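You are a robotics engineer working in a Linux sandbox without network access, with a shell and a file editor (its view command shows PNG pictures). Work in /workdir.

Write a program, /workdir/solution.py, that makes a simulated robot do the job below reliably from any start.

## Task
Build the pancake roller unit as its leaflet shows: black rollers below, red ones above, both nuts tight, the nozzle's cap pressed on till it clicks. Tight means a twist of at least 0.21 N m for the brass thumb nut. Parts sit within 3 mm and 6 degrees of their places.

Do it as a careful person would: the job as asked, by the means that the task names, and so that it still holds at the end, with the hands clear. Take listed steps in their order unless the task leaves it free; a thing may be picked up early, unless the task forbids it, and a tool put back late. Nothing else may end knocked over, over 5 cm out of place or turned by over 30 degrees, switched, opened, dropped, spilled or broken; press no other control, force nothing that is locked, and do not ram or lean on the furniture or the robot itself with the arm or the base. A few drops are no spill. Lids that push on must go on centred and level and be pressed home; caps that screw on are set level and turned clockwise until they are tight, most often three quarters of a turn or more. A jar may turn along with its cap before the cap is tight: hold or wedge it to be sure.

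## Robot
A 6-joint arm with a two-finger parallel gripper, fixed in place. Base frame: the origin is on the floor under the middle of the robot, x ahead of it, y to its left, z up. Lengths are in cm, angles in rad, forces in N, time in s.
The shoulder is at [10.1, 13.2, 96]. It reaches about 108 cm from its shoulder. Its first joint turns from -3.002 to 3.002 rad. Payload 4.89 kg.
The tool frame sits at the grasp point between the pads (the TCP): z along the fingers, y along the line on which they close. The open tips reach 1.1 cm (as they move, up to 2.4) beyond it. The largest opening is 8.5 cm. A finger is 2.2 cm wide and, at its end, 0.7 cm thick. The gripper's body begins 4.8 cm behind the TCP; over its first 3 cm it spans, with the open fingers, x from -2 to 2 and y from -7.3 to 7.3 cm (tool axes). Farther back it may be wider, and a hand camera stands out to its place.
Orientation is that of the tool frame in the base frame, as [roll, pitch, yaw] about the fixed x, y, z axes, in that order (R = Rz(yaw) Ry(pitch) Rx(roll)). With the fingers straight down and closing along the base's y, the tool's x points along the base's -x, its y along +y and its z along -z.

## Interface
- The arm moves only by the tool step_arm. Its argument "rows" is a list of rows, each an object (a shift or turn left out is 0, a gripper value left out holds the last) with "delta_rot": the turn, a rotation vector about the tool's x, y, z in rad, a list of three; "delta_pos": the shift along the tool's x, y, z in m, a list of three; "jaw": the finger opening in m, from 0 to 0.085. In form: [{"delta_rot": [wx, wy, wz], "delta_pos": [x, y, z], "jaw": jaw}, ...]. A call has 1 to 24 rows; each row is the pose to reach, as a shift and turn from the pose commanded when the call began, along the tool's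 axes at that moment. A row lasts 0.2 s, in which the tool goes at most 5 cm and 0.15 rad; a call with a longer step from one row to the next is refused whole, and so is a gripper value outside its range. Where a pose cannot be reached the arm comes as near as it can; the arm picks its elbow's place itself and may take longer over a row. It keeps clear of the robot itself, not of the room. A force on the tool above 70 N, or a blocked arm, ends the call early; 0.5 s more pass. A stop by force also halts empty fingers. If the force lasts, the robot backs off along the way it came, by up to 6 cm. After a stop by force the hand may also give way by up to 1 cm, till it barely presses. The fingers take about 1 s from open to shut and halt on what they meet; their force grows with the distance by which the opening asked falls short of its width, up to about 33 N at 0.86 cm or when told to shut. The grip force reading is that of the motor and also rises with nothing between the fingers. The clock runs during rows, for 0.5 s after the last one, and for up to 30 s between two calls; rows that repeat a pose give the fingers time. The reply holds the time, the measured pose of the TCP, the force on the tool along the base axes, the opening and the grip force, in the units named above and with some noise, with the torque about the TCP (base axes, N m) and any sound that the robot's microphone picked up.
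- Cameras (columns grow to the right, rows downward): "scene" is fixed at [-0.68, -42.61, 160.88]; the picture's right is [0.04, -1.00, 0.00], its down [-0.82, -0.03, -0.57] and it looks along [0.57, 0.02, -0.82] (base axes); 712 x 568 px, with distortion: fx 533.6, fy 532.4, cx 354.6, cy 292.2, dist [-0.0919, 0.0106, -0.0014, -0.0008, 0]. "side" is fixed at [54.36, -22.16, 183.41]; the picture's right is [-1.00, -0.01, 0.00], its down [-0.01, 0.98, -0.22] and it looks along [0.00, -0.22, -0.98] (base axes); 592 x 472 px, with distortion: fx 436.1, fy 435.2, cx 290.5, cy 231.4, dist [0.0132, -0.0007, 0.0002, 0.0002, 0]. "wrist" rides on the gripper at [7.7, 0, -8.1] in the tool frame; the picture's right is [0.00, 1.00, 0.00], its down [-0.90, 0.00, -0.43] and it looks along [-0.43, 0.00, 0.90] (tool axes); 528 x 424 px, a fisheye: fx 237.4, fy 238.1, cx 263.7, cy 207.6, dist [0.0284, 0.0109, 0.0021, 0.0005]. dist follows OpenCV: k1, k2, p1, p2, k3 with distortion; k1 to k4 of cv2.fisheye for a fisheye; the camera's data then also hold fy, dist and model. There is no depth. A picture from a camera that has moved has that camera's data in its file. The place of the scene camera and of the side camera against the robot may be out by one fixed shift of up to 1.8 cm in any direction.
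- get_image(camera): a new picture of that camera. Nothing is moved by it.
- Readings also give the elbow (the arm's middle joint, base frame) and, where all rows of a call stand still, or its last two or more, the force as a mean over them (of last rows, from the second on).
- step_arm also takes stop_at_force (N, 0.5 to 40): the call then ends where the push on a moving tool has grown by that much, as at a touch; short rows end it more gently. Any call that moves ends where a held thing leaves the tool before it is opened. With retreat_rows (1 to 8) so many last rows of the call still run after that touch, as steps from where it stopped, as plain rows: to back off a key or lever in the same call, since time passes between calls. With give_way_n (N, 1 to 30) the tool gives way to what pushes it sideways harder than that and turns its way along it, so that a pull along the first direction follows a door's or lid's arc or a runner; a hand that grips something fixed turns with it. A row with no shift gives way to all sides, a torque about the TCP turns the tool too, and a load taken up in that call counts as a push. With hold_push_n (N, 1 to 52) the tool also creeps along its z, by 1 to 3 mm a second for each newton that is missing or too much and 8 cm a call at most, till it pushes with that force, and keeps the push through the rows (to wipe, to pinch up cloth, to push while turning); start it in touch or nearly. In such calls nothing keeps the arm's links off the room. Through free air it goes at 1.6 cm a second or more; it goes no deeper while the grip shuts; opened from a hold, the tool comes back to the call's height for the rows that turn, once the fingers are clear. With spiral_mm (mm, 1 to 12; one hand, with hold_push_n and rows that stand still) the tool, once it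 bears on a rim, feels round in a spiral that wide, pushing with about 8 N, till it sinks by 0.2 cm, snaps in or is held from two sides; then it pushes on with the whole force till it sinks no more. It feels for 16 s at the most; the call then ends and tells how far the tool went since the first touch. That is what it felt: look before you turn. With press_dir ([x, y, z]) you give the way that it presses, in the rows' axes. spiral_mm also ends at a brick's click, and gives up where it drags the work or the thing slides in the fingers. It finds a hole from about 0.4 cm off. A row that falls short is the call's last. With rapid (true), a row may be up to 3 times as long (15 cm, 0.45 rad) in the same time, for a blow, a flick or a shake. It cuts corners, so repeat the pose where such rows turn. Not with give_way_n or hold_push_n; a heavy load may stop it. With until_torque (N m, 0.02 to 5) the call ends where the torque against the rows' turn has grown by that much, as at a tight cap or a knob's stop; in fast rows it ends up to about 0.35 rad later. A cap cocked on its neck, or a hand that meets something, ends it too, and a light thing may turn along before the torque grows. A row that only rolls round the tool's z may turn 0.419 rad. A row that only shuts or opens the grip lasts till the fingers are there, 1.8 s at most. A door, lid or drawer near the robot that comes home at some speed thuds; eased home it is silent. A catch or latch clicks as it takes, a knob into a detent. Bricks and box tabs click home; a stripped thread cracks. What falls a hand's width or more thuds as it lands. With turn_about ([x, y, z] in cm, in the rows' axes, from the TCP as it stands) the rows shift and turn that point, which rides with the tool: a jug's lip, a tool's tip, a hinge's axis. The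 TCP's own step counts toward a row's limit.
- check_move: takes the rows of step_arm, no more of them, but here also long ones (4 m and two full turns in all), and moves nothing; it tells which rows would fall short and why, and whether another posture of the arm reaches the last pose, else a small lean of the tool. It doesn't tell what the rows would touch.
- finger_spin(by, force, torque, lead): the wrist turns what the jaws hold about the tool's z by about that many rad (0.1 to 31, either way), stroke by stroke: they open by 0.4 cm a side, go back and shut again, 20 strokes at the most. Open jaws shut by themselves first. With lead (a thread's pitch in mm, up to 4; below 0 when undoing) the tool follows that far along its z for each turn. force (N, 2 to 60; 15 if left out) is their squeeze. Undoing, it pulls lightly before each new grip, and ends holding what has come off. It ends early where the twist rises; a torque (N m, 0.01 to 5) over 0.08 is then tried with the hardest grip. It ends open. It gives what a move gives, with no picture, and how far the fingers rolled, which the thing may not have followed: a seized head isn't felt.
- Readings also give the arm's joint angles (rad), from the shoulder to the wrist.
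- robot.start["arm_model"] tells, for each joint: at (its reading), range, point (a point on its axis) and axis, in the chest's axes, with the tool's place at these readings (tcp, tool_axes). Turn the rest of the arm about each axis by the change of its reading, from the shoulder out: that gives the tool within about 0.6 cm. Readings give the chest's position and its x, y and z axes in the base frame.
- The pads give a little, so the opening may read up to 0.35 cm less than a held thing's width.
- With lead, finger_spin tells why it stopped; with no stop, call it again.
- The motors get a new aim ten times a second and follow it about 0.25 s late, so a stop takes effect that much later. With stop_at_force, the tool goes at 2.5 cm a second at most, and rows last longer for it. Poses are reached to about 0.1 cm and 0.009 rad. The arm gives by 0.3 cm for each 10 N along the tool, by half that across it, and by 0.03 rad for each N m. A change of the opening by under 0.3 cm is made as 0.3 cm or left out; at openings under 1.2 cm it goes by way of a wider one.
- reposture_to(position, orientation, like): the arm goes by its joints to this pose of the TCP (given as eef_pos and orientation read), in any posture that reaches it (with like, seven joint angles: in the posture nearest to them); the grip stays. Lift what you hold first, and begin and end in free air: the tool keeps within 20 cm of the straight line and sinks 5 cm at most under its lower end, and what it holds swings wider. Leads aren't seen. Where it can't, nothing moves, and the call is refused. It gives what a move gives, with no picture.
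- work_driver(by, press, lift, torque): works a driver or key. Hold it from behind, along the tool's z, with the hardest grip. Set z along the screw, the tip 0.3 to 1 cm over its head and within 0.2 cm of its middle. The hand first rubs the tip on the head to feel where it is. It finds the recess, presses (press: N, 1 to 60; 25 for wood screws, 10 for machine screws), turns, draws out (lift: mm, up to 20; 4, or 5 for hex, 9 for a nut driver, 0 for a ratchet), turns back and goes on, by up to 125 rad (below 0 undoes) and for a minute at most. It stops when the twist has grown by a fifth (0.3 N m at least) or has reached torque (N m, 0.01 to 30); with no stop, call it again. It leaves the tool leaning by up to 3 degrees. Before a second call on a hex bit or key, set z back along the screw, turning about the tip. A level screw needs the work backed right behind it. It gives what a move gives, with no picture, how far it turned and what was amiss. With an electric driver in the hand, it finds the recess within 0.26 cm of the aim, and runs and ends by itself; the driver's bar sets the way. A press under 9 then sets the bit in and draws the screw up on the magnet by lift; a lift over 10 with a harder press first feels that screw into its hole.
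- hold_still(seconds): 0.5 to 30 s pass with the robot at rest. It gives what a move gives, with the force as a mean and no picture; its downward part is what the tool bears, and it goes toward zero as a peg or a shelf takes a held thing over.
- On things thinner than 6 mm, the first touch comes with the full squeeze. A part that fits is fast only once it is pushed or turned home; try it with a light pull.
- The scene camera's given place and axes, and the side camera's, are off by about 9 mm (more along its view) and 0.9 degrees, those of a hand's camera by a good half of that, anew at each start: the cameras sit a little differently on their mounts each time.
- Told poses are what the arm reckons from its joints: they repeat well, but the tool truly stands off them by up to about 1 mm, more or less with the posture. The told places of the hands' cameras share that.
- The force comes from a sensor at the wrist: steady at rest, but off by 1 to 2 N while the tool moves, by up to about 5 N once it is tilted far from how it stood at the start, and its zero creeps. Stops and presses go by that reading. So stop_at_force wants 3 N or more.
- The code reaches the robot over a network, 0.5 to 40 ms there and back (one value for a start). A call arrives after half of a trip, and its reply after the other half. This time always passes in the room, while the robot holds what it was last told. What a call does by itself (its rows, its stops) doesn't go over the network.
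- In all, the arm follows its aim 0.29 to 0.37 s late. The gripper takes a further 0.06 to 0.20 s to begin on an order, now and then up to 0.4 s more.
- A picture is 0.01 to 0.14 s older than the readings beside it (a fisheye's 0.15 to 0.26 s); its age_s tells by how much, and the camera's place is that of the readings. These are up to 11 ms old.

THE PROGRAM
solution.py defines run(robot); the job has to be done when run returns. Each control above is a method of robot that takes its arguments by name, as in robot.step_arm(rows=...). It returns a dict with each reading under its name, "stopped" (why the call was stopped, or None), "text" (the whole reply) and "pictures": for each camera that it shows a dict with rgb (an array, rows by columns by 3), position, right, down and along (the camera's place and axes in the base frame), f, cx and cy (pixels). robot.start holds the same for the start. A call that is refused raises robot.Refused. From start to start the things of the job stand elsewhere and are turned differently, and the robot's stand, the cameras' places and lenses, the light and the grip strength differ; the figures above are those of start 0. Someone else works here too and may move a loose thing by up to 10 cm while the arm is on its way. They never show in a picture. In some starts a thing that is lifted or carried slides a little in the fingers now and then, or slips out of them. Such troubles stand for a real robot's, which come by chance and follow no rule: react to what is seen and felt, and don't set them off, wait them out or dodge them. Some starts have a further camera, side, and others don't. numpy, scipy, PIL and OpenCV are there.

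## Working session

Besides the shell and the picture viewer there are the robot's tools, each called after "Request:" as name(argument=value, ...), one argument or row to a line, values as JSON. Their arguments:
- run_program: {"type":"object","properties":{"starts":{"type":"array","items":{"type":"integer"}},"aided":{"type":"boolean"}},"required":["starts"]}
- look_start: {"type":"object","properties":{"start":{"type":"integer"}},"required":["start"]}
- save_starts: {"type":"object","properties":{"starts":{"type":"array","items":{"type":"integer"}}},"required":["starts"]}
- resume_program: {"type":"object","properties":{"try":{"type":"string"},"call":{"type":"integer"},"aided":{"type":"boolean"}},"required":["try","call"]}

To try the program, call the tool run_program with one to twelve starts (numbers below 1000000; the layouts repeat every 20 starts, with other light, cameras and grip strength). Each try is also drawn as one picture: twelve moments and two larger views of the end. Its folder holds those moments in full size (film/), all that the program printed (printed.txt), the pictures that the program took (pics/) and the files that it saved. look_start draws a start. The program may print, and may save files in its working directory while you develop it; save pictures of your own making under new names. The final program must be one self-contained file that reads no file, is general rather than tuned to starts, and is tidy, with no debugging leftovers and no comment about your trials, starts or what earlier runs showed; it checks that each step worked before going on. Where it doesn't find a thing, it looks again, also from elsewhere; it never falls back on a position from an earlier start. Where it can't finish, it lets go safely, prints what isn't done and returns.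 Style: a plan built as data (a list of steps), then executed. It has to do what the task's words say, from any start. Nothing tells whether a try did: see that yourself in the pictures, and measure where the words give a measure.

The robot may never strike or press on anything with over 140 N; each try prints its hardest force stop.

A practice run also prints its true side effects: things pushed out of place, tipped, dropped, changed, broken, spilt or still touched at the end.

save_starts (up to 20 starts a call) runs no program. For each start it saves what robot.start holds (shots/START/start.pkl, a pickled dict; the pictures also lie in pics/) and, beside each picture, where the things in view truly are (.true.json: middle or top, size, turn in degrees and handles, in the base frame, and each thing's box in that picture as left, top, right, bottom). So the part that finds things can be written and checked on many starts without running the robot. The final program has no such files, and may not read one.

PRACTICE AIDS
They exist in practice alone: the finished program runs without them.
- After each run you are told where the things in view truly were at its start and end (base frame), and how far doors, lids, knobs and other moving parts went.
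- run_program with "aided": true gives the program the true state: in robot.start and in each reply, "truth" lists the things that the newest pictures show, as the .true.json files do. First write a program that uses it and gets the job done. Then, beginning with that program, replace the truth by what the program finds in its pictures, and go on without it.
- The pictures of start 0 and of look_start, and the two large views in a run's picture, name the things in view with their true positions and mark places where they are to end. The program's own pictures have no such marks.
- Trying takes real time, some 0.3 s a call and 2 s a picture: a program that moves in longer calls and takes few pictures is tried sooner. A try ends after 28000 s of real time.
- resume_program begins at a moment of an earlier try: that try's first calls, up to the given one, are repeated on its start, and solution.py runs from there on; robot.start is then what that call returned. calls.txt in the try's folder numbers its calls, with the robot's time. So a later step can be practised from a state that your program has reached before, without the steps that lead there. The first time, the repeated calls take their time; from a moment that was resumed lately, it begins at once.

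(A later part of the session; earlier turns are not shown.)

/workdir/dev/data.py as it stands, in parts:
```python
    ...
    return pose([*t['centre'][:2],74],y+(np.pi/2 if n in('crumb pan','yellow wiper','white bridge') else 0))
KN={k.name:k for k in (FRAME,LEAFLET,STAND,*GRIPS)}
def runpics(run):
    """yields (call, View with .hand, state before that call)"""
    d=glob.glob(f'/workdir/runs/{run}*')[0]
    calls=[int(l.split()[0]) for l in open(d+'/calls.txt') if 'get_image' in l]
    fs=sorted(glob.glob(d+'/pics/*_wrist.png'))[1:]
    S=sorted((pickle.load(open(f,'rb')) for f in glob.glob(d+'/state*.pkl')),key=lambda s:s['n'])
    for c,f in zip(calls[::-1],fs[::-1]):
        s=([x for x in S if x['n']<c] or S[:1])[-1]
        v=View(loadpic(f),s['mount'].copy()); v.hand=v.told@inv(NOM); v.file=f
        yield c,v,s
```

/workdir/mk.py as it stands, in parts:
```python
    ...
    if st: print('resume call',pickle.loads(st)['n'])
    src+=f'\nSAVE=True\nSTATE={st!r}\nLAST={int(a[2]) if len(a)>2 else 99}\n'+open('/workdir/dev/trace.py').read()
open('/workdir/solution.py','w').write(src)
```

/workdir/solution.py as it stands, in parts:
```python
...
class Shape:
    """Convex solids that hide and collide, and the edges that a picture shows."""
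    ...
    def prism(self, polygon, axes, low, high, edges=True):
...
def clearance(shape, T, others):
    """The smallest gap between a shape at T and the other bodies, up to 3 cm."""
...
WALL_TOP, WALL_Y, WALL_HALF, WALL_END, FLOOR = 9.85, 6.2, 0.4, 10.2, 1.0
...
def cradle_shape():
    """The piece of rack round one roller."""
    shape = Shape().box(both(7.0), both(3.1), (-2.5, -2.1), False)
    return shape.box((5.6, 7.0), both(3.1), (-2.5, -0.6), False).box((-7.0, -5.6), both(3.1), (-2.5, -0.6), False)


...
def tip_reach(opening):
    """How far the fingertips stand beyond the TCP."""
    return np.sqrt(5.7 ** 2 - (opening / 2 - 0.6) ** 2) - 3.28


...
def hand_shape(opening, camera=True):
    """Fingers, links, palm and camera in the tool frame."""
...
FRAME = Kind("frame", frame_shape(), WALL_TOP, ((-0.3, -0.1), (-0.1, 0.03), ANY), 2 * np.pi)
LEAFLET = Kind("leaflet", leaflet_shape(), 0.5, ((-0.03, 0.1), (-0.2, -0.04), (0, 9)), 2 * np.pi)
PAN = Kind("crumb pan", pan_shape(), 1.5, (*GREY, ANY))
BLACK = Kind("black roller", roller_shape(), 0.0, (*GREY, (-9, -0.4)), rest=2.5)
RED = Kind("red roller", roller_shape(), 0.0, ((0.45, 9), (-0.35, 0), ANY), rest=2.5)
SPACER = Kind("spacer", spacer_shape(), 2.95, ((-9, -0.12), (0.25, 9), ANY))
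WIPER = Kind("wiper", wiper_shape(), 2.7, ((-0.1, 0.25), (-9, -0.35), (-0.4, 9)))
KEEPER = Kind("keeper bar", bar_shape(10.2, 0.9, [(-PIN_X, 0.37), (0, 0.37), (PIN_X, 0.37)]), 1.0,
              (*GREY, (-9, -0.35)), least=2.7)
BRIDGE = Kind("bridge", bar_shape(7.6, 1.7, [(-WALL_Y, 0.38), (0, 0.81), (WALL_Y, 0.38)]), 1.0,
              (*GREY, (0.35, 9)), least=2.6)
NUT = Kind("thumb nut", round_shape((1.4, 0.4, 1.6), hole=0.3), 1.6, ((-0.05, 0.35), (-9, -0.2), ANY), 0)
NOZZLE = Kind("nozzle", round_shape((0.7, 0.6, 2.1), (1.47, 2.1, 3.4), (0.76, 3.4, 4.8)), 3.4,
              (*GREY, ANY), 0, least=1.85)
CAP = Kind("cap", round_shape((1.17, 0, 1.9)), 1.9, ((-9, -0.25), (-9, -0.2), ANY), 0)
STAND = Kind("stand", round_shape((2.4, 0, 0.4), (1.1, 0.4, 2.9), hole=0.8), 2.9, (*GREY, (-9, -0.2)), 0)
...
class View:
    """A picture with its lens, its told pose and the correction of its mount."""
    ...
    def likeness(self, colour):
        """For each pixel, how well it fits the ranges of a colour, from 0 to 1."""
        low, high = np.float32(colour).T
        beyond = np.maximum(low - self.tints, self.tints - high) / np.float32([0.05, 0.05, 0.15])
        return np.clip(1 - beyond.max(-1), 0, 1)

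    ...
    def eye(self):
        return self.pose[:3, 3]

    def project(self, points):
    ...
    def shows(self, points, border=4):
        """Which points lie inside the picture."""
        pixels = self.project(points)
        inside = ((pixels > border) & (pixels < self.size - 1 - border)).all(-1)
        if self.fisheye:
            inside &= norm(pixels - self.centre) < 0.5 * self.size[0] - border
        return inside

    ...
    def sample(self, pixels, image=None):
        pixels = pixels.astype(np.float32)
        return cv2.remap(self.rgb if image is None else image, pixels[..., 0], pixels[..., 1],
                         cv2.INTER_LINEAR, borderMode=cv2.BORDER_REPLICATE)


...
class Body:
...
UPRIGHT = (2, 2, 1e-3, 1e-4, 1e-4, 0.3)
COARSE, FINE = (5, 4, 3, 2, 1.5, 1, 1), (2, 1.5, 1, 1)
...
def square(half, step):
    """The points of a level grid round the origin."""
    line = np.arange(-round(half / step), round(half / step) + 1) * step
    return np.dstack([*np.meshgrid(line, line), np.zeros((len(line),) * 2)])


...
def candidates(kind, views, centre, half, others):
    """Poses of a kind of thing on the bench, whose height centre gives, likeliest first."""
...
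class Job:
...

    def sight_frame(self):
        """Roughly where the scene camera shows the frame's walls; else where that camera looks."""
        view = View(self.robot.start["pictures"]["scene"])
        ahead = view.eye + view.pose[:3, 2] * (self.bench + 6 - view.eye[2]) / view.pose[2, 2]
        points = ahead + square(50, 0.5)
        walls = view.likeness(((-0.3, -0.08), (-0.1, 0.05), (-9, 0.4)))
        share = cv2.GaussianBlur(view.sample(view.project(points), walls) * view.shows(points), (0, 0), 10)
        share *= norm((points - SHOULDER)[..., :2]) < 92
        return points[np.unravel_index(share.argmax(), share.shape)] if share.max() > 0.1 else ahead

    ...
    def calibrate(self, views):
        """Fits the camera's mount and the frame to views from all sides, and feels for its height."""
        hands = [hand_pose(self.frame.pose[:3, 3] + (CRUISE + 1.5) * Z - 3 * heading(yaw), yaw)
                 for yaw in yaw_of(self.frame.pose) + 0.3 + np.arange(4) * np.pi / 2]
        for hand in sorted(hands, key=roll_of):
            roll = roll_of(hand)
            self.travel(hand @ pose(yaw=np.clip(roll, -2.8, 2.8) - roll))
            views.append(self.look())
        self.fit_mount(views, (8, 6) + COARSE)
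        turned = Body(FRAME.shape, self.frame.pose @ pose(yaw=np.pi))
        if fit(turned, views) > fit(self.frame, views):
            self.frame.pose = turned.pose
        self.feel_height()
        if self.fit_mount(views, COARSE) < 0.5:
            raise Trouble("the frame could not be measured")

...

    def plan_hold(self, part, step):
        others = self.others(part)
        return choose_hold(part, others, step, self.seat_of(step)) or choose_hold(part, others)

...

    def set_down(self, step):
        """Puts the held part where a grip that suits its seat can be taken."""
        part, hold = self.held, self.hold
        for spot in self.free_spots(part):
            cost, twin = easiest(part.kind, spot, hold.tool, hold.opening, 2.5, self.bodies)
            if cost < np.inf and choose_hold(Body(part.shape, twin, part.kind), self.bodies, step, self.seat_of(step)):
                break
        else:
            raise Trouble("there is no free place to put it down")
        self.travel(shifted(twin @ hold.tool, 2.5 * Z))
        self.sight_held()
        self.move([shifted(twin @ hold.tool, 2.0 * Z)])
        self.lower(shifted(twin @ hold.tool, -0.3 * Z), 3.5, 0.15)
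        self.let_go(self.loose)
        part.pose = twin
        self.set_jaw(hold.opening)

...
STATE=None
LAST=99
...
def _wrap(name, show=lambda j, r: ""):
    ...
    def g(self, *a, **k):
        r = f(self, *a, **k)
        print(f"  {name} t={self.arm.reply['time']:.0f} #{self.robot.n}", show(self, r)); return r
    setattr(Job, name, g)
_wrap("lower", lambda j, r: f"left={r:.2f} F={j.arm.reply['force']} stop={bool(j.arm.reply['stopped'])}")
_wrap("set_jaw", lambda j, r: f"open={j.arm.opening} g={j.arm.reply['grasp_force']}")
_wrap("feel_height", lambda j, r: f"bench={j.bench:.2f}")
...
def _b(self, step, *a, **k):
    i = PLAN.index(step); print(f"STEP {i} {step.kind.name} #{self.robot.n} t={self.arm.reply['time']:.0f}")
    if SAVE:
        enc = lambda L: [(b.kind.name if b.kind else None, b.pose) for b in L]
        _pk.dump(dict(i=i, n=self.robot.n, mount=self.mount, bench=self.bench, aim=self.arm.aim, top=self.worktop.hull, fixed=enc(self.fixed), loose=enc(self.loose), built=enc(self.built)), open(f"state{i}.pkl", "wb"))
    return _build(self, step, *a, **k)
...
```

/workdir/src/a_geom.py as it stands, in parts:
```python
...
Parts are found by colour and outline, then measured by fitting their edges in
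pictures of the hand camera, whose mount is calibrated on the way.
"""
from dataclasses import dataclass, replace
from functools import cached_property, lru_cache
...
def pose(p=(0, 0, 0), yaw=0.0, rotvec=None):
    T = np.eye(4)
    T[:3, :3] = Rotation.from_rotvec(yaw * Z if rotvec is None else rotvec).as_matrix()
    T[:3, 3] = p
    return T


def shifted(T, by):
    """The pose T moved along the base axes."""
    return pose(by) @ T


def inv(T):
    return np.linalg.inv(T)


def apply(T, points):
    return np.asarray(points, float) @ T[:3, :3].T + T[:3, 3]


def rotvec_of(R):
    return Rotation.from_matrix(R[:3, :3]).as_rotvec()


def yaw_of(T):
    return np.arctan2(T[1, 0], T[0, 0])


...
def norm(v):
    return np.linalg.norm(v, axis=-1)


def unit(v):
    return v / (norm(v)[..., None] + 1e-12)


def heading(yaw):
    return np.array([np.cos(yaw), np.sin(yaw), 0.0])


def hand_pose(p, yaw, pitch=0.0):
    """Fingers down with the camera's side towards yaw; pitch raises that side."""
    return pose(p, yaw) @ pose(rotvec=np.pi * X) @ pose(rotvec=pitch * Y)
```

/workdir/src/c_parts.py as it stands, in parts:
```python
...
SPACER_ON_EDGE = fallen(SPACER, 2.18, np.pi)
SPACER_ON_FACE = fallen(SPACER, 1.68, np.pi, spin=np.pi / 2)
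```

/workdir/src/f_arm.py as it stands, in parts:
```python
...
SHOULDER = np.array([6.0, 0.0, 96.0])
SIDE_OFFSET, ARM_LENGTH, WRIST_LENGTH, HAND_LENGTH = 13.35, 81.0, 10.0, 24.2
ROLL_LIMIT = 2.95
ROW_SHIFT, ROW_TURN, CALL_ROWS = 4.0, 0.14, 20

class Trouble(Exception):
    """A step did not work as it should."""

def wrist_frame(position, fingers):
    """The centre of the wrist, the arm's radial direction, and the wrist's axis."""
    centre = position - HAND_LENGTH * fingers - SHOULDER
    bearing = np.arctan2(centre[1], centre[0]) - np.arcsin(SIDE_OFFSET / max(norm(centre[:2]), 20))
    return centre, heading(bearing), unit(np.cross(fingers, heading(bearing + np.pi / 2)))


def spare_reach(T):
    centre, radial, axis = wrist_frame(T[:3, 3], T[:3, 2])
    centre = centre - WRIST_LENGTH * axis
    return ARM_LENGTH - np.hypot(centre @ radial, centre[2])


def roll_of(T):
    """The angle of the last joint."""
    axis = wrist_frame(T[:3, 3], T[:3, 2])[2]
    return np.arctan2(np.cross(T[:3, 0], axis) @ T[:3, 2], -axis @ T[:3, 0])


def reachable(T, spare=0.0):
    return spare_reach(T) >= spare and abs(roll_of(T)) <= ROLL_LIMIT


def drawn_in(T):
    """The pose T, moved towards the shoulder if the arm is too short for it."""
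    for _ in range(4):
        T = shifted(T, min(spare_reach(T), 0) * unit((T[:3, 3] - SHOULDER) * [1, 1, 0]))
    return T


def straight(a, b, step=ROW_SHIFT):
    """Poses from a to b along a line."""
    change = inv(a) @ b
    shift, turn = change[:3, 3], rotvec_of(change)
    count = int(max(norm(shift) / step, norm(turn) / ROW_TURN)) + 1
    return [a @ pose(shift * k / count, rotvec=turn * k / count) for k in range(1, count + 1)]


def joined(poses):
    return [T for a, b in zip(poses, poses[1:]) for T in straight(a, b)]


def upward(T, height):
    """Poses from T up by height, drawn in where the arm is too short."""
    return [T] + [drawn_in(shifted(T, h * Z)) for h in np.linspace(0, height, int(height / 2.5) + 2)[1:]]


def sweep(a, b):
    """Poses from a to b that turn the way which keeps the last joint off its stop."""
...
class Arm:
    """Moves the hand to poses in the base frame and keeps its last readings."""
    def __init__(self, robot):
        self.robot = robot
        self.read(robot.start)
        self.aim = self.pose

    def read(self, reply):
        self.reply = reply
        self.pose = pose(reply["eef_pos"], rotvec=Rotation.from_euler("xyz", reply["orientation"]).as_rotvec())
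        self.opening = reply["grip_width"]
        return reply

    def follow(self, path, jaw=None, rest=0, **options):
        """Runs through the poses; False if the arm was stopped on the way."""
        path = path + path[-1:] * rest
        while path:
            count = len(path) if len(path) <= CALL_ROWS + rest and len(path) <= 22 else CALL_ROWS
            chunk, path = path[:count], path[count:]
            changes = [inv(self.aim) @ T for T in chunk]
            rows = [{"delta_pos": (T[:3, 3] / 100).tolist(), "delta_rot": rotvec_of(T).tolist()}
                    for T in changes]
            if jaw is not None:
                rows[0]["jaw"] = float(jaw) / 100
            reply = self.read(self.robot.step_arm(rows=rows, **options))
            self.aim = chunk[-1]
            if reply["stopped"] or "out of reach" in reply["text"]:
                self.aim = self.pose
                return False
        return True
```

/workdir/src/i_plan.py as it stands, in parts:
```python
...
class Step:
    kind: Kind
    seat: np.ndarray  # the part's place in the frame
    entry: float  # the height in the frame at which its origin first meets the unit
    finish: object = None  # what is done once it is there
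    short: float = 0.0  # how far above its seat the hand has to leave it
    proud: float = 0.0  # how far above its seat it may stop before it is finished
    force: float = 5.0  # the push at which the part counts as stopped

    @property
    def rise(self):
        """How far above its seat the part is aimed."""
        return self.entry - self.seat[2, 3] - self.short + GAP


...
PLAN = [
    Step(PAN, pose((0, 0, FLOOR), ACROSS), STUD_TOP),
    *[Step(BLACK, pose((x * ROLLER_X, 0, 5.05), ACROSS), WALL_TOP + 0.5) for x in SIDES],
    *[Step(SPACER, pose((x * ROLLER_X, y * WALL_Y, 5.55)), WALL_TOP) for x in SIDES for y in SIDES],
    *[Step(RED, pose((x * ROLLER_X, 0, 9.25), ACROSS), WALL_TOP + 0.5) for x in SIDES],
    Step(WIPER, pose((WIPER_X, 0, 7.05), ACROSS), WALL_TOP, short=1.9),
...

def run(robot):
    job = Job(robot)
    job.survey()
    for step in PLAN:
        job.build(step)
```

```bash
cd /workdir && python3 - <<'E'
def sub(f,a,b):
    s=open(f).read(); assert s.count(a)==1,(f,a,s.count(a)); open(f,'w').write(s.replace(a,b))
f='src/f_arm.py'
sub(f,"ROLL_LIMIT = 2.95\n","WRIST_RADIUS, ROLL_LIMIT = 6.5, 2.95\n")
sub(f,'''def spare_reach(T):''','''def wrist_joints(T):
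    """The middles of the wrist's three housings."""
    centre, radial, axis = wrist_frame(T[:3, 3], T[:3, 2])
    first = centre - WRIST_LENGTH * axis
    return SHOULDER + [centre, first, first - SIDE_OFFSET * np.cross(Z, radial)]


def spare_reach(T):''')
sub(f,'''        self.robot = robot
        self.read(robot.start)''','''        self.robot, self.sounds = robot, []
        self.read(robot.start)''')
sub(f,'''        self.opening = reply["grip_width"]
''','''        self.opening = reply["grip_width"]
        self.sounds += [reply["heard"]] if reply.get("heard") else []
''')
E
cat > src/g_grip.py <<'E'


# ------------------------------------------------------------------- grips

SLANTS = (0, 0.15, -0.15, 0.3, -0.3, 0.45, -0.45, 0.6, -0.6)
SKEWS = (0, 0.35, -0.35, 0.7, -0.7)


@dataclass(eq=False)
class Grip:
    """How a kind of part is taken."""
    width: float
    tips: float  # height of the fingertips' lowest corner in the part
    offsets: tuple = (0.0,)  # where along the part it may be taken
    play: float = 1.4  # how much wider the fingers come down
    release: float = 0.8  # how much wider they leave it
    squeeze: float = 0.9
    yaw: float = 0.0  # of the tool's x in the part
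    pitches: tuple = SLANTS

    def tool(self, offset, pitch):
        """The tool's pose in the part."""
        tips = (offset, 0, self.tips + abs(np.sin(pitch)))
        return hand_pose(tips, self.yaw, pitch) @ pose(-tip_reach(self.width) * Z)


def fallen_grips(width, tips, offset=0.0):
    """Grips that lean towards a fallen part's top, and plain ones to move it first."""
    return [Grip(width, tips, (offset,), pitches=(0.96, 1.1, 0)),
            Grip(width, tips, (offset,), pitches=(-0.6, -0.47), yaw=np.pi)]


GRIPS = {
    PAN: [Grip(0.5, 0.6, (1.3,), play=2.0)],
    BLACK: [Grip(3.6, -0.7, (0, 1, -1, 2, -2), play=1.2)],
    RED: [Grip(3.6, -0.7, (0, 1, -1, 2, -2), play=1.2)],
    SPACER: [Grip(1.7, 1.75), Grip(2.2, 1.5, yaw=np.pi / 2)],
    WIPER: [Grip(1.2, 1.95, (0, 1.5, -1.5, 3, -3), release=0.4)],
    KEEPER: [Grip(1.8, 0.2, (0, 1.5, -1.5, 4, -4, 7, -7))],
    BRIDGE: [Grip(3.4, 0.2, (0, 2, -2, 4, -4))],
    NUT: [Grip(2.8, 0.5)],
    NOZZLE: [Grip(2.94, 2.3, play=1.0)],
    CAP: [Grip(2.34, 0.5, squeeze=0.4)],
    SPACER_ON_EDGE: fallen_grips(1.7, 0.3),
    SPACER_ON_FACE: fallen_grips(2.2, 0.3),
}


@dataclass(eq=False)
class Hold:
    """A way to take one part: the hand's pose and opening, and its pose in the part once shut."""
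    grip: Grip
    hand: np.ndarray
    opening: float
    tool: np.ndarray
    gets_on: bool  # whether it serves to seat the part, or to stand it up if it has fallen


def twins(kind, T):
    """The poses in which a part looks as it does at T."""
    count = round(2 * np.pi / kind.period) if kind.period else 24
    return [T @ pose(yaw=2 * np.pi * k / count) for k in range(count)]


def lowest(shape, T):
    return apply(T, shape.hull)[:, 2].min()


# ------------------------------------------------------------------- bench

class Bench:
    """What is known of the bench and the things on it, and how the hand gets at them."""

    def __init__(self, height):
        self.height = height
        self.frame, self.worktop = None, None
        self.fixed, self.loose, self.built = [], [], []

    @property
    def bodies(self):
        return ([self.frame] if self.frame else []) + self.fixed + self.loose + self.built

    @property
    def middle(self):
        return self.frame.pose[:3, 3]

    def others(self, part):
        return [body for body in self.bodies if body is not part]

    def parts(self, kind):
        """The loose parts of a kind, upright or fallen, nearest first."""
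        return sorted((body for body in self.loose if body.kind.upright is kind),
                      key=lambda body: norm(body.pose[:2, 3] - SHOULDER[:2]))

    def seat(self, step):
        return self.frame.pose @ step.seat

    def place_frame(self, T):
        change = T @ inv(self.frame.pose)
        for body in [self.frame] + self.built:
            body.pose = change @ body.pose

    def mark_worktop(self):
        """The stretch of bench that the things stand on."""
        feet = np.vstack([apply(body.pose, body.shape.hull) for body in self.loose + [self.frame]])
        outline = cv2.convexHull(np.float32(feet[:, :2]))[:, 0]
        self.worktop = Shape().prism(outline, (X, Y, Z), self.height - 20, self.height + 20, False)

    def effort(self, hand, opening, rise, others):
        """How awkward it is to bring the hand straight down by rise to a pose."""
        shape, joints = hand_shape(round(opening, 1)), wrist_joints(hand)
        if not all(reachable(T, 0.3) for T in (hand, shifted(hand, rise * Z))):
            return np.inf
        room = min(other.shape.distance(apply(inv(other.pose), joints)).min() for other in others)
        if min(room, joints[:, 2].min() - self.height) < WRIST_RADIUS or lowest(shape, hand) < self.height + 0.05:
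            return np.inf
        gap = min(clearance(shape, T, others) for T in upward(hand, 7.4))
        return np.inf if gap < 0.05 else 2 * max(0, 0.8 - gap) + 0.03 * roll_of(hand) ** 2

    def easiest(self, kind, T, tool, opening, rise, others):
        """The least effort among the twins of T, and that twin."""
        return min(((self.effort(twin @ tool, opening, rise, others), twin) for twin in twins(kind, T)),
                   key=lambda option: option[0])

    def sequel(self, part, grip, tool, step):
        """The effort of seating a part that is held so, or of standing a fallen one up."""
        opening = grip.width + grip.release
        if part.kind.righted:
            return 0 if lowest(hand_shape(round(opening, 1)), inv(part.kind.fall) @ tool) > 0.15 else np.inf
        seat = shifted(self.seat(step), step.short * Z)
        return self.easiest(part.kind, seat, tool, opening, step.rise, self.others(part))[0]

    def choose_hold(self, part, step=None):
        """The easiest way to take a part, and one that gets it on if the step is given.

        Without a step the fingers may also come down askew and turn a bar as they shut.
        """
        others = self.others(part)
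        skews = SKEWS if step is None and part.kind in (KEEPER, BRIDGE, WIPER) else (0,)
        options = [(2 * abs(pitch) + 0.25 * abs(offset) + 5 * abs(skew), grip, offset, pitch, skew)
                   for grip in GRIPS[part.kind] for offset, pitch, skew in product(grip.offsets, grip.pitches, skews)]
        least, best = np.inf, None
        for cost, grip, offset, pitch, skew in sorted(options, key=lambda option: option[0]):
            if cost >= least:
                break
            tool = grip.tool(offset, pitch)
            turn = pose(offset * X, skew) @ pose(-offset * X)
            opening = (grip.width + 2.2 * abs(np.sin(skew))) / np.cos(skew) + grip.play
            pick, twin = self.easiest(part.kind, part.pose, turn @ tool, opening, 2.5, others)
            cost += pick + (np.inf if skew and clearance(part.shape, twin @ turn, others) < 0.5 else 0)
            if cost < least and step:
                cost += self.sequel(part, grip, tool, step)
            if cost < least:
                least, best = cost, Hold(grip, twin @ turn @ tool, opening, tool, step is not None)
        return best

    def free_spots(self, part):
        """Places where the part can be put down, handiest first."""
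        if part.kind.rest:
            return [body.pose for body in self.fixed if body.kind is None
                    and clearance(part.shape, body.pose, self.loose) > 0]
        points = (self.middle + square(42, 2.0)).reshape(-1, 3)
        room = np.min([body.shape.distance(apply(inv(body.pose), points + 0.5 * Z)) for body in self.bodies], 0)
        room = np.minimum(room, 3 - self.worktop.distance(points))
        merit = np.minimum(room, 9) - 0.15 * abs(norm((points - SHOULDER)[:, :2]) - 65)
        spots = (pose(points[i], yaw) for i in np.argsort(-merit)[:80] for yaw in np.arange(4) * np.pi / 4)
        return [T for T in spots if self.worktop.distance(apply(T, part.shape.hull)).max() < 0
                and clearance(part.shape, T, self.bodies) > 1]
E
cat > src/h_job.py <<'E'


# --------------------------------------------------------------------- job

BENCH_GUESS = 74.0
CRUISE, HOVER, GAP = 17.5, 4.0, 0.6
REACH_ROUND_FRAME = 58
NUT_TWIST, NUT_PITCH = 0.3, 1.0
SEARCH_ORDER = (RED, BLACK, SPACER, WIPER, CAP, NUT, BRIDGE, PAN, KEEPER, STAND, NOZZLE)


class Job:
    """The skills that build the unit."""

    def __init__(self, robot):
        self.robot, self.arm, self.bench = robot, Arm(robot), Bench(BENCH_GUESS)
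        self.mount = np.eye(4)
        self.held, self.hold = None, None

    # ---- moving

    def follow(self, path, jaw=None, rest=0, **options):
        """Runs through the poses and checks that what was held still is."""
        arrived = self.arm.follow(path, jaw, rest, **options)
        if self.held and jaw is None and self.arm.opening < self.hold.opening - 0.25:
            part, self.held = self.held, None
            raise Lost("it slipped out of the fingers", (self.arm.pose @ inv(self.hold.tool))[:3, 3])
        return arrived

    def move(self, path, jaw=None, rest=0):
        if not self.follow(joined([self.arm.aim] + path), jaw, rest):
            raise Trouble(f"the arm was stopped: {self.arm.reply['stopped'] or 'out of reach'}")

    def load(self, hand):
        """The shapes that move with the hand, and their poses."""
        shapes = [(hand_shape(round(self.arm.opening, 1)), hand)]
        return shapes + ([(self.held.shape, hand @ inv(self.hold.tool))] if self.held else [])

    def rise(self, hand):
        """Poses from hand up to where it and its load pass over the unit."""
        bottom = min(lowest(shape, T) for shape, T in self.load(hand))
        return upward(hand, max(0.0, self.bench.height + CRUISE - bottom))

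    def travel(self, target, jaw=None):
        """Up, across and down to the target, round the leaflet if need be."""
        up, down = self.rise(self.arm.aim), self.rise(target)
        tall = [body for body in self.bench.fixed if body.kind is LEAFLET]
        routes = [sweep(up[-1], down[-1])]
        for back in (5, 10, 20):
            a, b = (shifted(T, back * unit((SHOULDER - T[:3, 3]) * [1, 1, 0])) for T in (up[-1], down[-1]))
            routes.append(sweep(a, b))
        across = max(routes, key=lambda route: min(
            [1.5] + [clearance(shape, T, tall) for hand in route for shape, T in self.load(hand)]))
        if jaw is not None and len(up) > 2:
            self.move(up[1:])
            up = up[-1:]
        self.move(up[1:] + across + down[::-1], jaw, rest=1)

    def lower(self, target, force, step=0.4):
        """Goes to the target unless something is in the way; the height that is left."""
        self.follow(straight(self.arm.aim, target, step), rest=1, stop_at_force=force)
        return self.arm.pose[2, 3] - target[2, 3]

    def set_jaw(self, opening):
        self.follow([self.arm.aim], np.clip(opening, 0, 8.5), rest=5)

    # ---- looking

    def look(self):
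        view = View(self.robot.get_image(camera="wrist")["pictures"]["wrist"], self.mount)
        view.blockers = [(hand_shape(round(self.arm.opening, 1), False), self.arm.pose, 0.1)]
        view.blockers += [(shape, T, 0.2) for shape, T in self.load(self.arm.pose)[1:]]
        return view

    def look_down_on(self, point):
        """A view from high above a point of the bench, or from as near to that as is free."""
        outward = unit((point - SHOULDER) * [1, 1, 0])
        hand = hand_pose((0, 0, 0), np.arctan2(-outward[1], -outward[0]), -0.17)
        hand[:3, 3] = *(point + 7 * outward)[:2], self.bench.height + 25
        hand = drawn_in(hand)
        while clearance(hand_shape(8.5), hand, self.bench.fixed) < 2.5:
            hand = shifted(hand, -2 * outward)
        self.travel(hand, None if self.held or self.arm.opening > 8 else 8.5)
        return self.look()

    def scan(self, centre, depths, widths):
        """Views over rows of points before and behind centre, as seen from the shoulder."""
        offset = centre - SHOULDER
        radius, bearing, views = norm(offset[:2]), np.arctan2(offset[1], offset[0]), []
        for row, depth in enumerate(depths):
            for width in widths[::(-1) ** row]:
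                distance = max(radius + depth, 38)
                views.append(self.look_down_on(SHOULDER + distance * heading(bearing + width / distance)))
        return views

    def sight_frame(self):
        """Roughly where the scene camera shows the frame's walls; else where that camera looks."""
        view = View(self.robot.start["pictures"]["scene"])
        ahead = view.eye + view.pose[:3, 2] * (self.bench.height + 6 - view.eye[2]) / view.pose[2, 2]
        points = ahead + square(50, 0.5)
        walls = view.likeness(((-0.3, -0.08), (-0.1, 0.05), (-9, 0.4)))
        share = cv2.GaussianBlur(view.sample(view.project(points), walls) * view.shows(points), (0, 0), 10)
        share *= norm((points - SHOULDER)[..., :2]) < 92
        return points[np.unravel_index(share.argmax(), share.shape)] if share.max() > 0.1 else ahead

    def find_frame(self, views, centre, half):
        """Finds the frame and, along with it, a first estimate of the camera's mount."""
        start = self.mount.copy()
        for body in islice(candidates(FRAME, views, np.r_[centre[:2], self.bench.height], half, []), 3):
            if fit(body, views, UPRIGHT, (8, 6) + COARSE, mount=self.mount) > 0.45:
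                self.bench.frame = body
                return True
            self.mount[:] = start
        return False

    def fit_mount(self, views, spreads):
        return fit(self.bench.frame, views, UPRIGHT, spreads, mount=self.mount)

    def calibrate(self, views):
        """Fits the camera's mount and the frame to views from all sides, and feels for its height."""
        frame = self.bench.frame
        hands = [hand_pose(self.bench.middle + (CRUISE + 1.5) * Z - 3 * heading(yaw), yaw)
                 for yaw in yaw_of(frame.pose) + 0.3 + np.arange(4) * np.pi / 2]
        for hand in sorted(hands, key=roll_of):
            roll = roll_of(hand)
            self.travel(hand @ pose(yaw=np.clip(roll, -2.8, 2.8) - roll))
            views.append(self.look())
        self.fit_mount(views, (8, 6) + COARSE)
        turned = Body(FRAME.shape, frame.pose @ pose(yaw=np.pi))
        if fit(turned, views) > fit(frame, views):
            frame.pose = turned.pose
        self.feel_height()
        if self.fit_mount(views, COARSE) < 0.5:
            raise Trouble("the frame could not be measured")

    def feel_height(self):
        """Touches the top of a wall with the shut fingertips."""
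        spots = [self.bench.frame.pose @ hand_pose((-7.2, y * WALL_Y, WALL_TOP + tip_reach(0)), yaw)
                 for y in (-1, 1) for yaw in (0, np.pi)]
        spot = min(spots, key=lambda T: abs(roll_of(T)) + 9 * (not reachable(shifted(T, 3 * Z))))
        self.travel(shifted(spot, 2.5 * Z), 0)
        left = self.lower(shifted(spot, -2 * Z), 3, 0.12)
        if not 0.2 < left < 4:
            raise Trouble("the frame's wall was not felt where it was seen")
        self.bench.height += left - 2
        for body in self.bench.bodies:
            body.pose = shifted(body.pose, (left - 2) * Z)

    def survey(self):
        """Finds the frame, the leaflet and the parts."""
        bench, centre = self.bench, self.sight_frame()
        views = self.scan(centre, (-28,), (-42, -21, 0, 20, 40))
        if not self.find_frame(views, centre, 30):
            views += self.scan(centre, (-15,), (60, 30, 10, -10, -30, -50))
            if not self.find_frame(views, centre, 60):
                raise Trouble("the frame was not found")
        views += self.scan(bench.middle, (-9,), (40, 20, 0, -20, -40))
        self.fit_mount(views, COARSE)
        bench.fixed = find([LEAFLET], 1, views, bench.middle, REACH_ROUND_FRAME, [bench.frame])
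        views += self.scan(bench.middle, (10,), (-44, -24, 0, 18, 36))
        self.calibrate(views)
        bench.fixed = find([LEAFLET], 1, views, bench.middle, REACH_ROUND_FRAME, [bench.frame])
        for kind in SEARCH_ORDER:
            self.take_stock([kind], views, bench.middle, REACH_ROUND_FRAME)
        bench.fixed += [Body(cradle_shape(), body.pose) for body in bench.loose if body.kind.rest]
        bench.mark_worktop()

    def take_stock(self, kinds, views, centre, half):
        """Adds the things of one sort, in any of these stances, that were missing and that the views show."""
        bench, sort = self.bench, kinds[0].upright
        wanted = max(1, sum(step.kind is sort for step in PLAN))
        missing = wanted - sum(bool(body.kind) and body.kind.upright is sort for body in bench.bodies)
        found = find(kinds, missing, views, np.r_[centre[:2], bench.height], half, bench.bodies) if missing else []
        (bench.loose if sort in GRIPS else bench.fixed).extend(found)
        return found

    def search(self, kind, near):
        """Looks for a missing part, first round a point and then all over the bench."""
        stances = [stance for stance in GRIPS if stance.upright is kind]
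        scans = [(near, (-8, 4), (-8, 8), 25),
                 (self.bench.middle, (-30, -10, 10, 25), (-48, -28, -9, 9, 28, 48), REACH_ROUND_FRAME)]
        for centre, depths, widths, half in scans:
            if self.take_stock(stances, self.scan(centre, depths, widths), centre, half):
                return

    def track_frame(self, view):
        frame = Body(FRAME.shape, self.bench.frame.pose)
        others = self.bench.others(self.bench.frame)
        if fit(frame, [view], (0.3, 0.3, 0.02, 1e-4, 1e-4, 0.02), (3,) + FINE, others) > 0.4:
            self.bench.place_frame(frame.pose)

    # ---- taking

    def plan_hold(self, step):
        """The nearest part for the step that the hand can get at, and how."""
        if not self.bench.parts(step.kind):
            self.search(step.kind, self.bench.middle)
        if not self.bench.parts(step.kind):
            raise Trouble("it was not found")
        for purpose, part in product((step, None), self.bench.parts(step.kind)):
            if hold := self.bench.choose_hold(part, purpose):
                return part, hold
        raise Trouble("the hand cannot get at it")

    def take(self, step):
        """Picks up a part of the step's kind."""
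        part, hold = self.plan_hold(step)
        self.travel(upward(hold.hand, HOVER)[-1], hold.opening)
        before = part.pose
        if fit(part, [self.look()], UPRIGHT, (4, 3) + FINE, self.bench.bodies) < 0.4:
            self.bench.loose.remove(part)
            raise Lost("it was not where it had been seen", before[:3, 3])
        change = part.pose @ inv(before) if part.kind.period else pose((part.pose - before)[:3, 3])
        hand = change @ hold.hand
        self.move(upward(hand, HOVER)[:0:-1])
        if self.lower(hand, 6) > 0.3:
            raise Trouble("the fingers met something on the way down")
        self.set_jaw(hold.grip.width - hold.grip.squeeze)
        if abs(self.arm.opening + 0.05 - hold.grip.width) > 0.3:
            self.set_jaw(hold.opening)
            raise Trouble("the fingers did not close on it")
        miss = inv(hand) @ self.arm.pose
        hold.tool = hold.tool @ pose(miss[:3, 3] * [1, 0, 1], rotvec=rotvec_of(miss) * Y)
        hold.opening = self.arm.opening
        self.bench.loose.remove(part)
        self.held, self.hold = part, hold

    def sight_held(self):
        """Measures how the held part lies in the fingers; it may have slid."""
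        view, part, hand = self.look(), self.held, self.arm.pose
        unhindered = copy(view)
        unhindered.blockers = view.blockers[:1]
        part.pose = hand @ inv(self.hold.tool)
        pads = hand @ pose((tip_reach(self.arm.opening) - 0.5) * Z)
        slid = Body(part.shape, part.pose)
        support = fit(part, [unhindered], (0.1, 0.03, 0.01, 0.004, 0.02, 0.006), (3,) + FINE, pivot=pads)
        if fit(slid, [unhindered], (0.5, 0.03, 0.5, 0.004, 0.2, 0.006), (8, 6, 4, 3) + FINE, pivot=pads) > support + 0.1:
            part.pose = slid.pose
        self.hold.tool = inv(part.pose) @ hand
        return view

    def let_go(self, into):
        """Opens the fingers a little and counts the part to a list."""
        part, grip = self.held, self.hold.grip
        part.pose = self.arm.pose @ inv(self.hold.tool)
        self.held = None
        into.append(part)
        self.set_jaw(grip.width + grip.release)
        return part

    def set_down(self, step=None):
        """Puts the held part on the bench; for a step, where a grip that gets it on can be taken."""
        bench, part, hold = self.bench, self.held, self.hold
        if part.kind.righted and hold.gets_on:
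            hold.tool, hold.gets_on = inv(part.kind.fall) @ hold.tool, False
            part.kind, part.shape = part.kind.righted, part.kind.righted.shape
        for spot in bench.free_spots(part):
            cost, twin = bench.easiest(part.kind, spot, hold.tool, hold.grip.width + hold.grip.play, 2.5, bench.bodies)
            if cost < 1.5 and (not step or bench.choose_hold(Body(part.shape, twin, part.kind), step)):
                break
        else:
            raise Trouble("there is no free place to put it down")
        self.travel(shifted(twin @ hold.tool, 2.5 * Z))
        self.sight_held()
        self.move([shifted(twin @ hold.tool, 1.5 * Z)])
        self.lower(shifted(twin @ hold.tool, -0.5 * Z), 3, 0.12)
        self.let_go(bench.loose)
        part.pose = twin
        self.set_jaw(hold.grip.width + hold.grip.play)

    # ---- fitting

    def feel_in(self, force):
        """Feels round for the way in, and pushes the part down as far as it goes."""
        down = -self.arm.aim[2, :3]
        self.follow([self.arm.aim], rest=1, hold_push_n=force, spiral_mm=4, press_dir=down.tolist())
        self.arm.aim = self.arm.pose

    def insert(self, step):
        """Brings the held part over its seat, aims by sight, and lowers it by touch."""
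        bench, hold = self.bench, self.hold
        seat = shifted(bench.seat(step), step.short * Z)
        twin = bench.easiest(step.kind, seat, hold.tool, hold.grip.width + hold.grip.release, step.rise, bench.bodies)[1]
        turn = inv(seat) @ twin

        def hand(height):
            return shifted(bench.seat(step) @ turn @ hold.tool, (step.short + height) * Z)

        self.travel(hand(step.rise))
        for attempt in range(4):
            self.track_frame(self.sight_held())
            self.move([hand(step.rise)])
            left = self.lower(hand(-0.1), step.force, 0.3) - 0.1
            if left > 0.25 + step.proud and not step.short:
                self.feel_in(10)
                left = self.arm.pose[2, 3] - hand(0)[2, 3]
            if left < 0.25 + step.proud:
                return
            self.move([shifted(self.arm.aim, (step.rise - left) * Z), hand(step.rise)], rest=1)
        raise Trouble("it does not go in")

    def inspect(self, step, part):
        """Looks at a part that was left in the unit; how it lies in its seat."""
        self.move(upward(self.arm.aim, min(step.rise, 4) + 2.5)[1:], rest=1)
        view = self.look()
        self.track_frame(view)
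        seat = min(twins(part.kind, self.bench.seat(step)), key=lambda T: norm(rotvec_of(inv(T) @ part.pose)))
        part.pose = seat
        support = fit(part, [view], (0.2, 0.2, 0.03, 0.02, 0.02, 0.02), (3,) + FINE, self.bench.bodies)
        return support, inv(seat) @ part.pose

    def upright_over(self, point, opening):
        """Brings the hand, fingers down, to 2.5 cm over where its tips are at the point."""
        bench = self.bench
        hands = [hand_pose(point + tip_reach(opening) * Z, yaw) for yaw in np.arange(24) * np.pi / 12]
        hand = min(hands, key=lambda T: bench.effort(T, opening, 2.5, bench.fixed + [bench.frame])
                   + norm(rotvec_of(inv(T) @ self.arm.aim)) / 20)
        self.move(upward(self.arm.aim, max(0.0, point[2] + 5 - self.arm.aim[2, 3])))
        self.move(sweep(self.arm.aim, shifted(hand, 2.5 * Z)), opening, rest=1)
        return hand

    def tighten(self, step, nut):
        """Spins a nut down its stud until the twist is reached."""
        grip = GRIPS[NUT][0]
        hand = self.upright_over(nut.pose[:3, 3] + grip.tips * Z, grip.width + 1.2)
        self.track_frame(self.look())
        hand[:2, 3] = self.bench.seat(step)[:2, 3]
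        self.move([shifted(hand, 2 * Z)])
        for call in range(8):
            self.lower(hand, 6)
            reply = self.arm.read(self.robot.finger_spin(by=31, force=15, torque=NUT_TWIST, lead=NUT_PITCH))
            self.arm.aim = self.arm.pose
            if "rose to the torque" in (reply["stopped"] or ""):
                return
            hand = hand_pose(np.r_[hand[:2, 3], self.arm.pose[2, 3]], yaw_of(self.arm.pose))
        raise Trouble("the nut does not come tight")

    def snap_on(self, step, cap):
        """Presses the cap with the shut fingertips, harder and harder, until it clicks."""
        hand = self.upright_over(cap.pose[:3, 3] + CAP.level * Z, 0)
        self.lower(shifted(hand, -0.5 * Z), 4, 0.15)
        for push in range(25):
            if "snap" in self.arm.sounds:
                return
            if self.arm.reply["force"][2] > 55:
                break
            self.move([shifted(self.arm.aim, -0.2 * Z)], rest=2)
        raise Trouble("the cap does not click")

    def fetch(self, step):
        """Ends with a part for the step in a grip that suits its seat."""
        for regrip in range(5):
            self.take(step)
            if self.hold.gets_on and self.held.kind is step.kind:
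                return
            self.set_down(step)
        raise Trouble("no grip suits its seat")

    def build(self, step):
        for attempt in range(6):
            try:
                if self.held:
                    self.set_down(step)
                self.fetch(step)
                self.arm.sounds.clear()
                self.insert(step)
                break
            except Lost as lost:
                print(f"{step.kind.name}: {lost}")
                self.search(step.kind, lost.near)
            except Trouble as trouble:
                print(f"{step.kind.name}: {trouble}")
        else:
            raise Trouble("it could not be put in")
        part = self.let_go(self.bench.built)
        if step.finish:
            step.finish(self, step, part)
        self.inspect(step, part)

    def stand_clear(self):
        """Puts down what is still held, and lifts the hand off the work."""
        if self.held:
            self.set_down()
        self.move(upward(self.rise(self.arm.aim)[-1], 5) if False else self.rise(self.arm.aim)[1:], rest=1)
E
python3 - <<'E'
def sub(f,a,b):
    s=open(f).read(); assert s.count(a)==1,(f,a,s.count(a)); open(f,'w').write(s.replace(a,b))
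sub('/workdir/src/h_job.py',"upward(self.rise(self.arm.aim)[-1], 5) if False else ","")
sub('/workdir/src/a_geom.py',"from dataclasses","from copy import copy\nfrom dataclasses")
sub('/workdir/src/f_arm.py','''def wrist_frame(''','''class Lost(Trouble):
    """A part is no longer where it was known to be."""

    def __init__(self, how, near):
        super().__init__(how)
        self.near = near


def wrist_frame(''')
s=open('/workdir/src/i_plan.py').read()
s=s[:s.index("def run(")]+'''def run(robot):
    job, done = Job(robot), 0
    try:
        job.survey()
        for step in PLAN:
            job.build(step)
            done += 1
    except (Trouble, robot.Refused) as trouble:
        print(f"Stopped: {trouble}. Not done:", ", ".join(step.kind.name for step in PLAN[done:]))
    try:
        job.stand_clear()
    except (Trouble, robot.Refused) as trouble:
        print(f"The hand is not clear: {trouble}")
'''
s=s.replace("force: float = 5.0","force: float = 6.0")
open('/workdir/src/i_plan.py','w').write(s)
E
cat > dev/trace.py <<'E'


# dev tracing
import time as _t, pickle as _pk, sys as _sys, builtins as _bi
np.set_printoptions(suppress=True, precision=2, linewidth=200)
_log = open("log.txt", "w"); _short = []
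def P(*a): _bi.print(*a, file=_log, flush=True)
def print(*a): P("##", *a); _bi.print(*a)
_fit = fit
_depth = [0]
def fit(body, views, *a, **k):
    T0 = body.pose; r = _fit(body, views, *a, **k)
    if not _depth[0]:
        d = inv(T0) @ body.pose
        P(f"    fit {_sys._getframe(1).f_code.co_name} {body.kind.name if body.kind else '-'} n={len(views)} sup={r:.2f} d={d[:3,3]} r={np.degrees(rotvec_of(d)).round(1)}")
    return r
_find = find
def find(kinds, *a, **k):
    _depth[0] += 1
    r = _find(kinds, *a, **k); _depth[0] -= 1
    P("    find", kinds[0].name, [(kinds.index(b.kind), round(float(b.merit), 2), b.pose[:2, 3].round(1).tolist()) for b in r]); return r
def _wrap(name, show=lambda j, r: "", out=P):
    f = getattr(Job, name)
    def g(self, *a, **k):
        r = f(self, *a, **k)
        out(f"  {name} t={self.arm.reply['time']:.0f} #{self.robot.n}", show(self, r)); return r
    setattr(Job, name, g)
_wrap("lower", lambda j, r: f"left={r:.2f} F={j.arm.reply['force']} stop={bool(j.arm.reply['stopped'])}")
_wrap("set_jaw", lambda j, r: f"open={j.arm.opening} g={j.arm.reply['grasp_force']}")
_wrap("feel_height", lambda j, r: f"bench={j.bench.height:.2f}")
_wrap("calibrate", lambda j, r: f"{j.mount[:3,3]} {rotvec_of(j.mount)*1000} frame {j.bench.middle} {np.degrees(yaw_of(j.bench.frame.pose)):.1f}")
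_wrap("sight_frame", lambda j, r: f"{r}")
_wrap("set_down", lambda j, r: f"{j.bench.loose[-1].pose[:3,3]}", print)
_wrap("feel_in", lambda j, r: f"F={j.arm.reply['force']} {j.arm.reply['stopped']}", print)
_wrap("plan_hold", lambda j, r: f"{r[0].kind.name} {r[0].pose[:2,3]} pitch={np.arcsin(r[1].hand[2,0]):.2f} off={r[1].tool[0,3]:.1f} open={r[1].opening:.1f} on={r[1].gets_on}")
class _Robot:
    def __init__(s, r): s.r = r; s.n = 0; s.start = r.start; s.Refused = r.Refused
    def __getattr__(s, k):
        f = getattr(s.r, k)
        def g(*a, **kw):
            s.n += 1; r = f(*a, **kw)
            if k != "get_image":
                if k != "step_arm" or "spiral_mm" in kw or "out of reach" in r["text"] or r.get("heard") or (r["stopped"] and "touch" not in r["stopped"] and "push" not in r["stopped"]):
                    P("   !", s.n, k, r["stopped"], r.get("heard"), r["eef_pos"], r["grip_width"], r["text"][:r["text"].find("time:")][:400].replace("\n", " | "))
            return r
        return g
_build = Job.build
def _b(self, step, *a, **k):
    i = PLAN.index(step); P(f"STEP {i} {step.kind.name} #{self.robot.n} t={self.arm.reply['time']:.0f} cpu={_t.process_time():.0f}"); b = self.bench
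    _K = [None, FRAME, LEAFLET, STAND, *GRIPS]
    enc = lambda L: [(b.kind.name if b.kind else None, b.pose, _K.index(b.kind)) for b in L]
    _pk.dump(dict(i=i, n=self.robot.n, mount=self.mount, bench=b.height, aim=self.arm.aim, top=b.worktop.hull, fixed=enc([b.frame] + b.fixed), loose=enc(b.loose), built=enc(b.built)), open(f"state{i}.pkl", "wb"))
    return _build(self, step, *a, **k)
Job.build = _b
_run = run
def run(robot):
    robot = _Robot(robot)
    if STATE:
        S = _pk.loads(STATE); _K = [None, FRAME, LEAFLET, STAND, *GRIPS]; KN = {k.name: k for k in _K[:0:-1]}; robot.n = S["n"]
        def survey(self):
            dec = lambda L: [Body((k := (_K[e[2]] if e[0].startswith("fallen") else KN[e[0]])).shape, e[1], k) if e[0] else Body(cradle_shape(), e[1]) for e in L]
            b = self.bench; self.mount[:] = S["mount"]; b.height = S["bench"]; self.arm.aim = S["aim"]
            b.fixed, b.loose, b.built = dec(S["fixed"]), dec(S["loose"]), dec(S["built"]); b.frame = b.fixed.pop(0)
            b.worktop = Shape().prism(cv2.convexHull(np.float32(S['top'][:, :2]))[:, 0], (X, Y, Z), 50, 99, False)
        Job.survey = survey
        _b2 = Job.build
        Job.build = lambda self, step, *a, **k: _b2(self, step, *a, **k) if S["i"] <= PLAN.index(step) < LAST else None
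    exec(HOOK, globals())
    _run(robot)
E
python3 - <<'E'
s=open('/workdir/mk.py').read()
s=s.replace("src+=f'\\nSAVE=True","import os\n    src+=f'\\nHOOK={os.environ.get(\"HOOK\",\"\")!r}")
open('/workdir/mk.py','w').write(s)
s=open('/workdir/dev/data.py').read()
s=s.replace("KN={k.name:k for k in (FRAME,LEAFLET,STAND,*GRIPS)}","KN={k.name:k for k in (FRAME,LEAFLET,STAND,*GRIPS)[::-1]}")
open('/workdir/dev/data.py','w').write(s)
E
cat mk.py; python3 mk.py 014_start1 6 7 && python3 -c "import runpy; runpy.run_path('solution.py')"; rm -f log.txt
```

```text
import sys,glob,pickle
src=''.join(open(f).read() for f in sorted(glob.glob('/workdir/src/[a-z]_*.py')))
a=sys.argv[1:]
if a!=['final']:
    st=open(glob.glob(f'/workdir/runs/{a[0]}*/state{a[1]}.pkl')[0],'rb').read() if a else None
    if st: print('resume call',pickle.loads(st)['n'])
    import os
    src+=f'\nHOOK={os.environ.get("HOOK","")!r}\nSTATE={st!r}\nLAST={int(a[2]) if len(a)>2 else 99}\n'+open('/workdir/dev/trace.py').read()
open('/workdir/solution.py','w').write(src)
resume call 125
```

Request:
resume_program(
  try="runs/014_start1",
  call=125,
)

```text
start 1: the program ran to its end; ended at 414 s after 54 calls; force stops 0; side effects: none; picture: runs/015_start1/film.png
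truly, at the start (base frame, cm): roller frame middle [53.8, -41.0, 80.6], turned -134.0 degrees; crumb pan middle [65.9, -10.6, 74.9], turned -132.0 degrees; black roller middle [87.4, -22.6, 76.5], turned -136.0 degrees; black roller middle [78.5, -31.1, 76.5], turned -136.0 degrees; red roller middle [74.0, -35.4, 76.5], turned -136.0 degrees; red roller middle [82.9, -26.9, 76.5], turned -136.0 degrees; blue spacer middle [29.0, -47.1, 75.6], turned -1.0 degrees; blue spacer middle [58.5, -57.3, 75.6], turned 62.0 degrees; blue spacer middle [53.4, -59.4, 75.6], turned 21.0 degrees; blue spacer middle [32.7, -44.1, 75.6], turned 79.0 degrees; yellow wiper middle [30.1, -52.7, 75.3], turned -45.0 degrees; keeper bar middle [37.6, -65.0, 74.5], turned -127.0 degrees; keeper bar middle [43.9, -71.4, 74.5], turned 56.0 degrees; white bridge middle [36.2, -58.0, 74.5], turned -47.0 degrees; batter nozzle middle [17.9, -56.6, 76.4], turned 93.0 degrees; brass thumb nut middle [49.1, -27.6, 74.8], turned 33.0 degrees
truly, at the end (base frame, cm): roller frame middle [53.8, -41.0, 80.6], turned -134.0 degrees; crumb pan middle [53.9, -41.1, 75.9], turned -134.0 degrees; black roller middle [50.6, -44.6, 79.0], turned -134.0 degrees; black roller middle [57.1, -37.5, 79.0], turned -134.0 degrees; red roller middle [74.0, -35.4, 76.5], turned -136.0 degrees; red roller middle [82.9, -26.9, 76.5], turned -136.0 degrees; blue spacer middle [61.7, -41.8, 81.1], turned -134.0 degrees; blue spacer middle [55.0, -48.7, 81.2], turned 46.0 degrees; blue spacer middle [46.1, -40.1, 81.1], turned -134.0 degrees; blue spacer middle [52.8, -33.2, 81.1], turned 46.0 degrees; yellow wiper middle [30.1, -52.7, 75.3], turned -45.0 degrees; keeper bar middle [37.6, -65.0, 74.5], turned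 -127.0 degrees; keeper bar middle [43.9, -71.4, 74.5], turned 56.0 degrees; white bridge middle [36.2, -58.0, 74.5], turned -47.0 degrees; batter nozzle middle [17.9, -56.6, 76.4], turned 93.0 degrees; brass thumb nut middle [49.1, -27.6, 74.8], turned 33.0 degrees
spacer: it was not where it had been seen
  set_down t=346 #149 [ 69.82 -12.98  73.98]
  set_down t=379 #163 [ 69.82 -12.98  73.98]
```

```bash
cd /workdir && cat $(ls -d runs/* | tail -1)/log.txt | cut -c1-400
```

```text
STEP 6 spacer #125 t=296 cpu=0
  plan_hold t=296 #125 spacer [ 58.51 -57.24] pitch=-0.15 off=0.4 open=3.1 on=True
    fit take spacer n=1 sup=0.00 d=[-0.  0.  0.] r=[ 0.  0. -0.]
## spacer: it was not where it had been seen
    find spacer [(2, 3.3, [65.0, -58.6])]
  plan_hold t=316 #137 fallen spacer [ 65.01 -58.65] pitch=0.00 off=0.0 open=3.6 on=False
    fit take fallen spacer n=1 sup=0.79 d=[-0.06  0.    0.  ] r=[-0.   0.   0.3]
  lower t=327 #141 left=-0.06 F=[0.2, 0.0, 0.0] stop=False
  set_jaw t=329 #142 open=2.16 g=28.9
    fit sight_held fallen spacer n=1 sup=0.69 d=[-0.08 -0.01  0.  ] r=[-0.  -0.5 -0. ]
    fit sight_held - n=1 sup=0.71 d=[-0.03 -0.01  0.05] r=[-0.  -0.8 -0. ]
   ! 147 step_arm stopped in row 16: the force on the tool changed by as much as was asked; the commanded pose now lies on the row's line, as far along as the tool got None [69.61, -12.99, 76.67] 2.16 
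  lower t=342 #147 left=0.55 F=[0.6, -0.3, 0.8] stop=True
  set_jaw t=344 #148 open=3.02 g=0.2
  set_jaw t=346 #149 open=3.64 g=0.1
##   set_down t=346 #149 [ 69.82 -12.98  73.98]
  plan_hold t=346 #149 fallen spacer [ 69.82 -12.98] pitch=-0.47 off=-1.1 open=3.6 on=True
    fit take fallen spacer n=1 sup=0.82 d=[ 0.15 -0.02 -0.  ] r=[-0.   0.   0.2]
  lower t=355 #154 left=-0.01 F=[-0.2, -0.4, 0.4] stop=False
  set_jaw t=358 #155 open=2.2 g=25.0
    fit sight_held spacer n=1 sup=0.68 d=[ 0.01 -0.01 -0.06] r=[ 0.7  0.  -0. ]
    fit sight_held - n=1 sup=0.68 d=[-0.   -0.06  0.1 ] r=[ 1.2 -0.   0. ]
   ! 161 step_arm stopped in row 16: the force on the tool changed by as much as was asked; the commanded pose now lies on the row's line, as far along as the tool got None [69.87, -10.98, 76.65] 2.2 
  lower t=375 #161 left=0.41 F=[0.2, -1.1, 2.1] stop=True
  set_jaw t=377 #162 open=2.99 g=0.0
  set_jaw t=379 #163 open=3.6 g=0.0
##   set_down t=379 #163 [ 69.82 -12.98  73.98]
  plan_hold t=379 #163 spacer [ 69.82 -12.98] pitch=-0.15 off=0.4 open=3.1 on=True
    fit take spacer n=1 sup=0.84 d=[-0.06 -0.06 -0.  ] r=[-0.   0.  -0.7]
  lower t=393 #169 left=-0.06 F=[-0.4, -0.7, 0.3] stop=False
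  set_jaw t=395 #170 open=1.69 g=22.5
    fit sight_held spacer n=1 sup=0.82 d=[ 0.01  0.   -0.  ] r=[0.  0.1 0. ]
    fit sight_held - n=1 sup=0.83 d=[-0.06  0.   -0.1 ] r=[ 0.  -0.4  0. ]
    fit track_frame - n=1 sup=0.68 d=[-0.01 -0.03  0.01] r=[-0.   0.  -0.1]
  lower t=408 #175 left=0.12 F=[-0.3, 0.2, 4.6] stop=False
  set_jaw t=411 #176 open=2.52 g=0.0
    fit track_frame - n=1 sup=0.65 d=[0.03 0.03 0.01] r=[-0.   0.   0.1]
    fit inspect spacer n=1 sup=0.90 d=[ 0.05 -0.05 -0.  ] r=[0.3 0.1 0.6]
```

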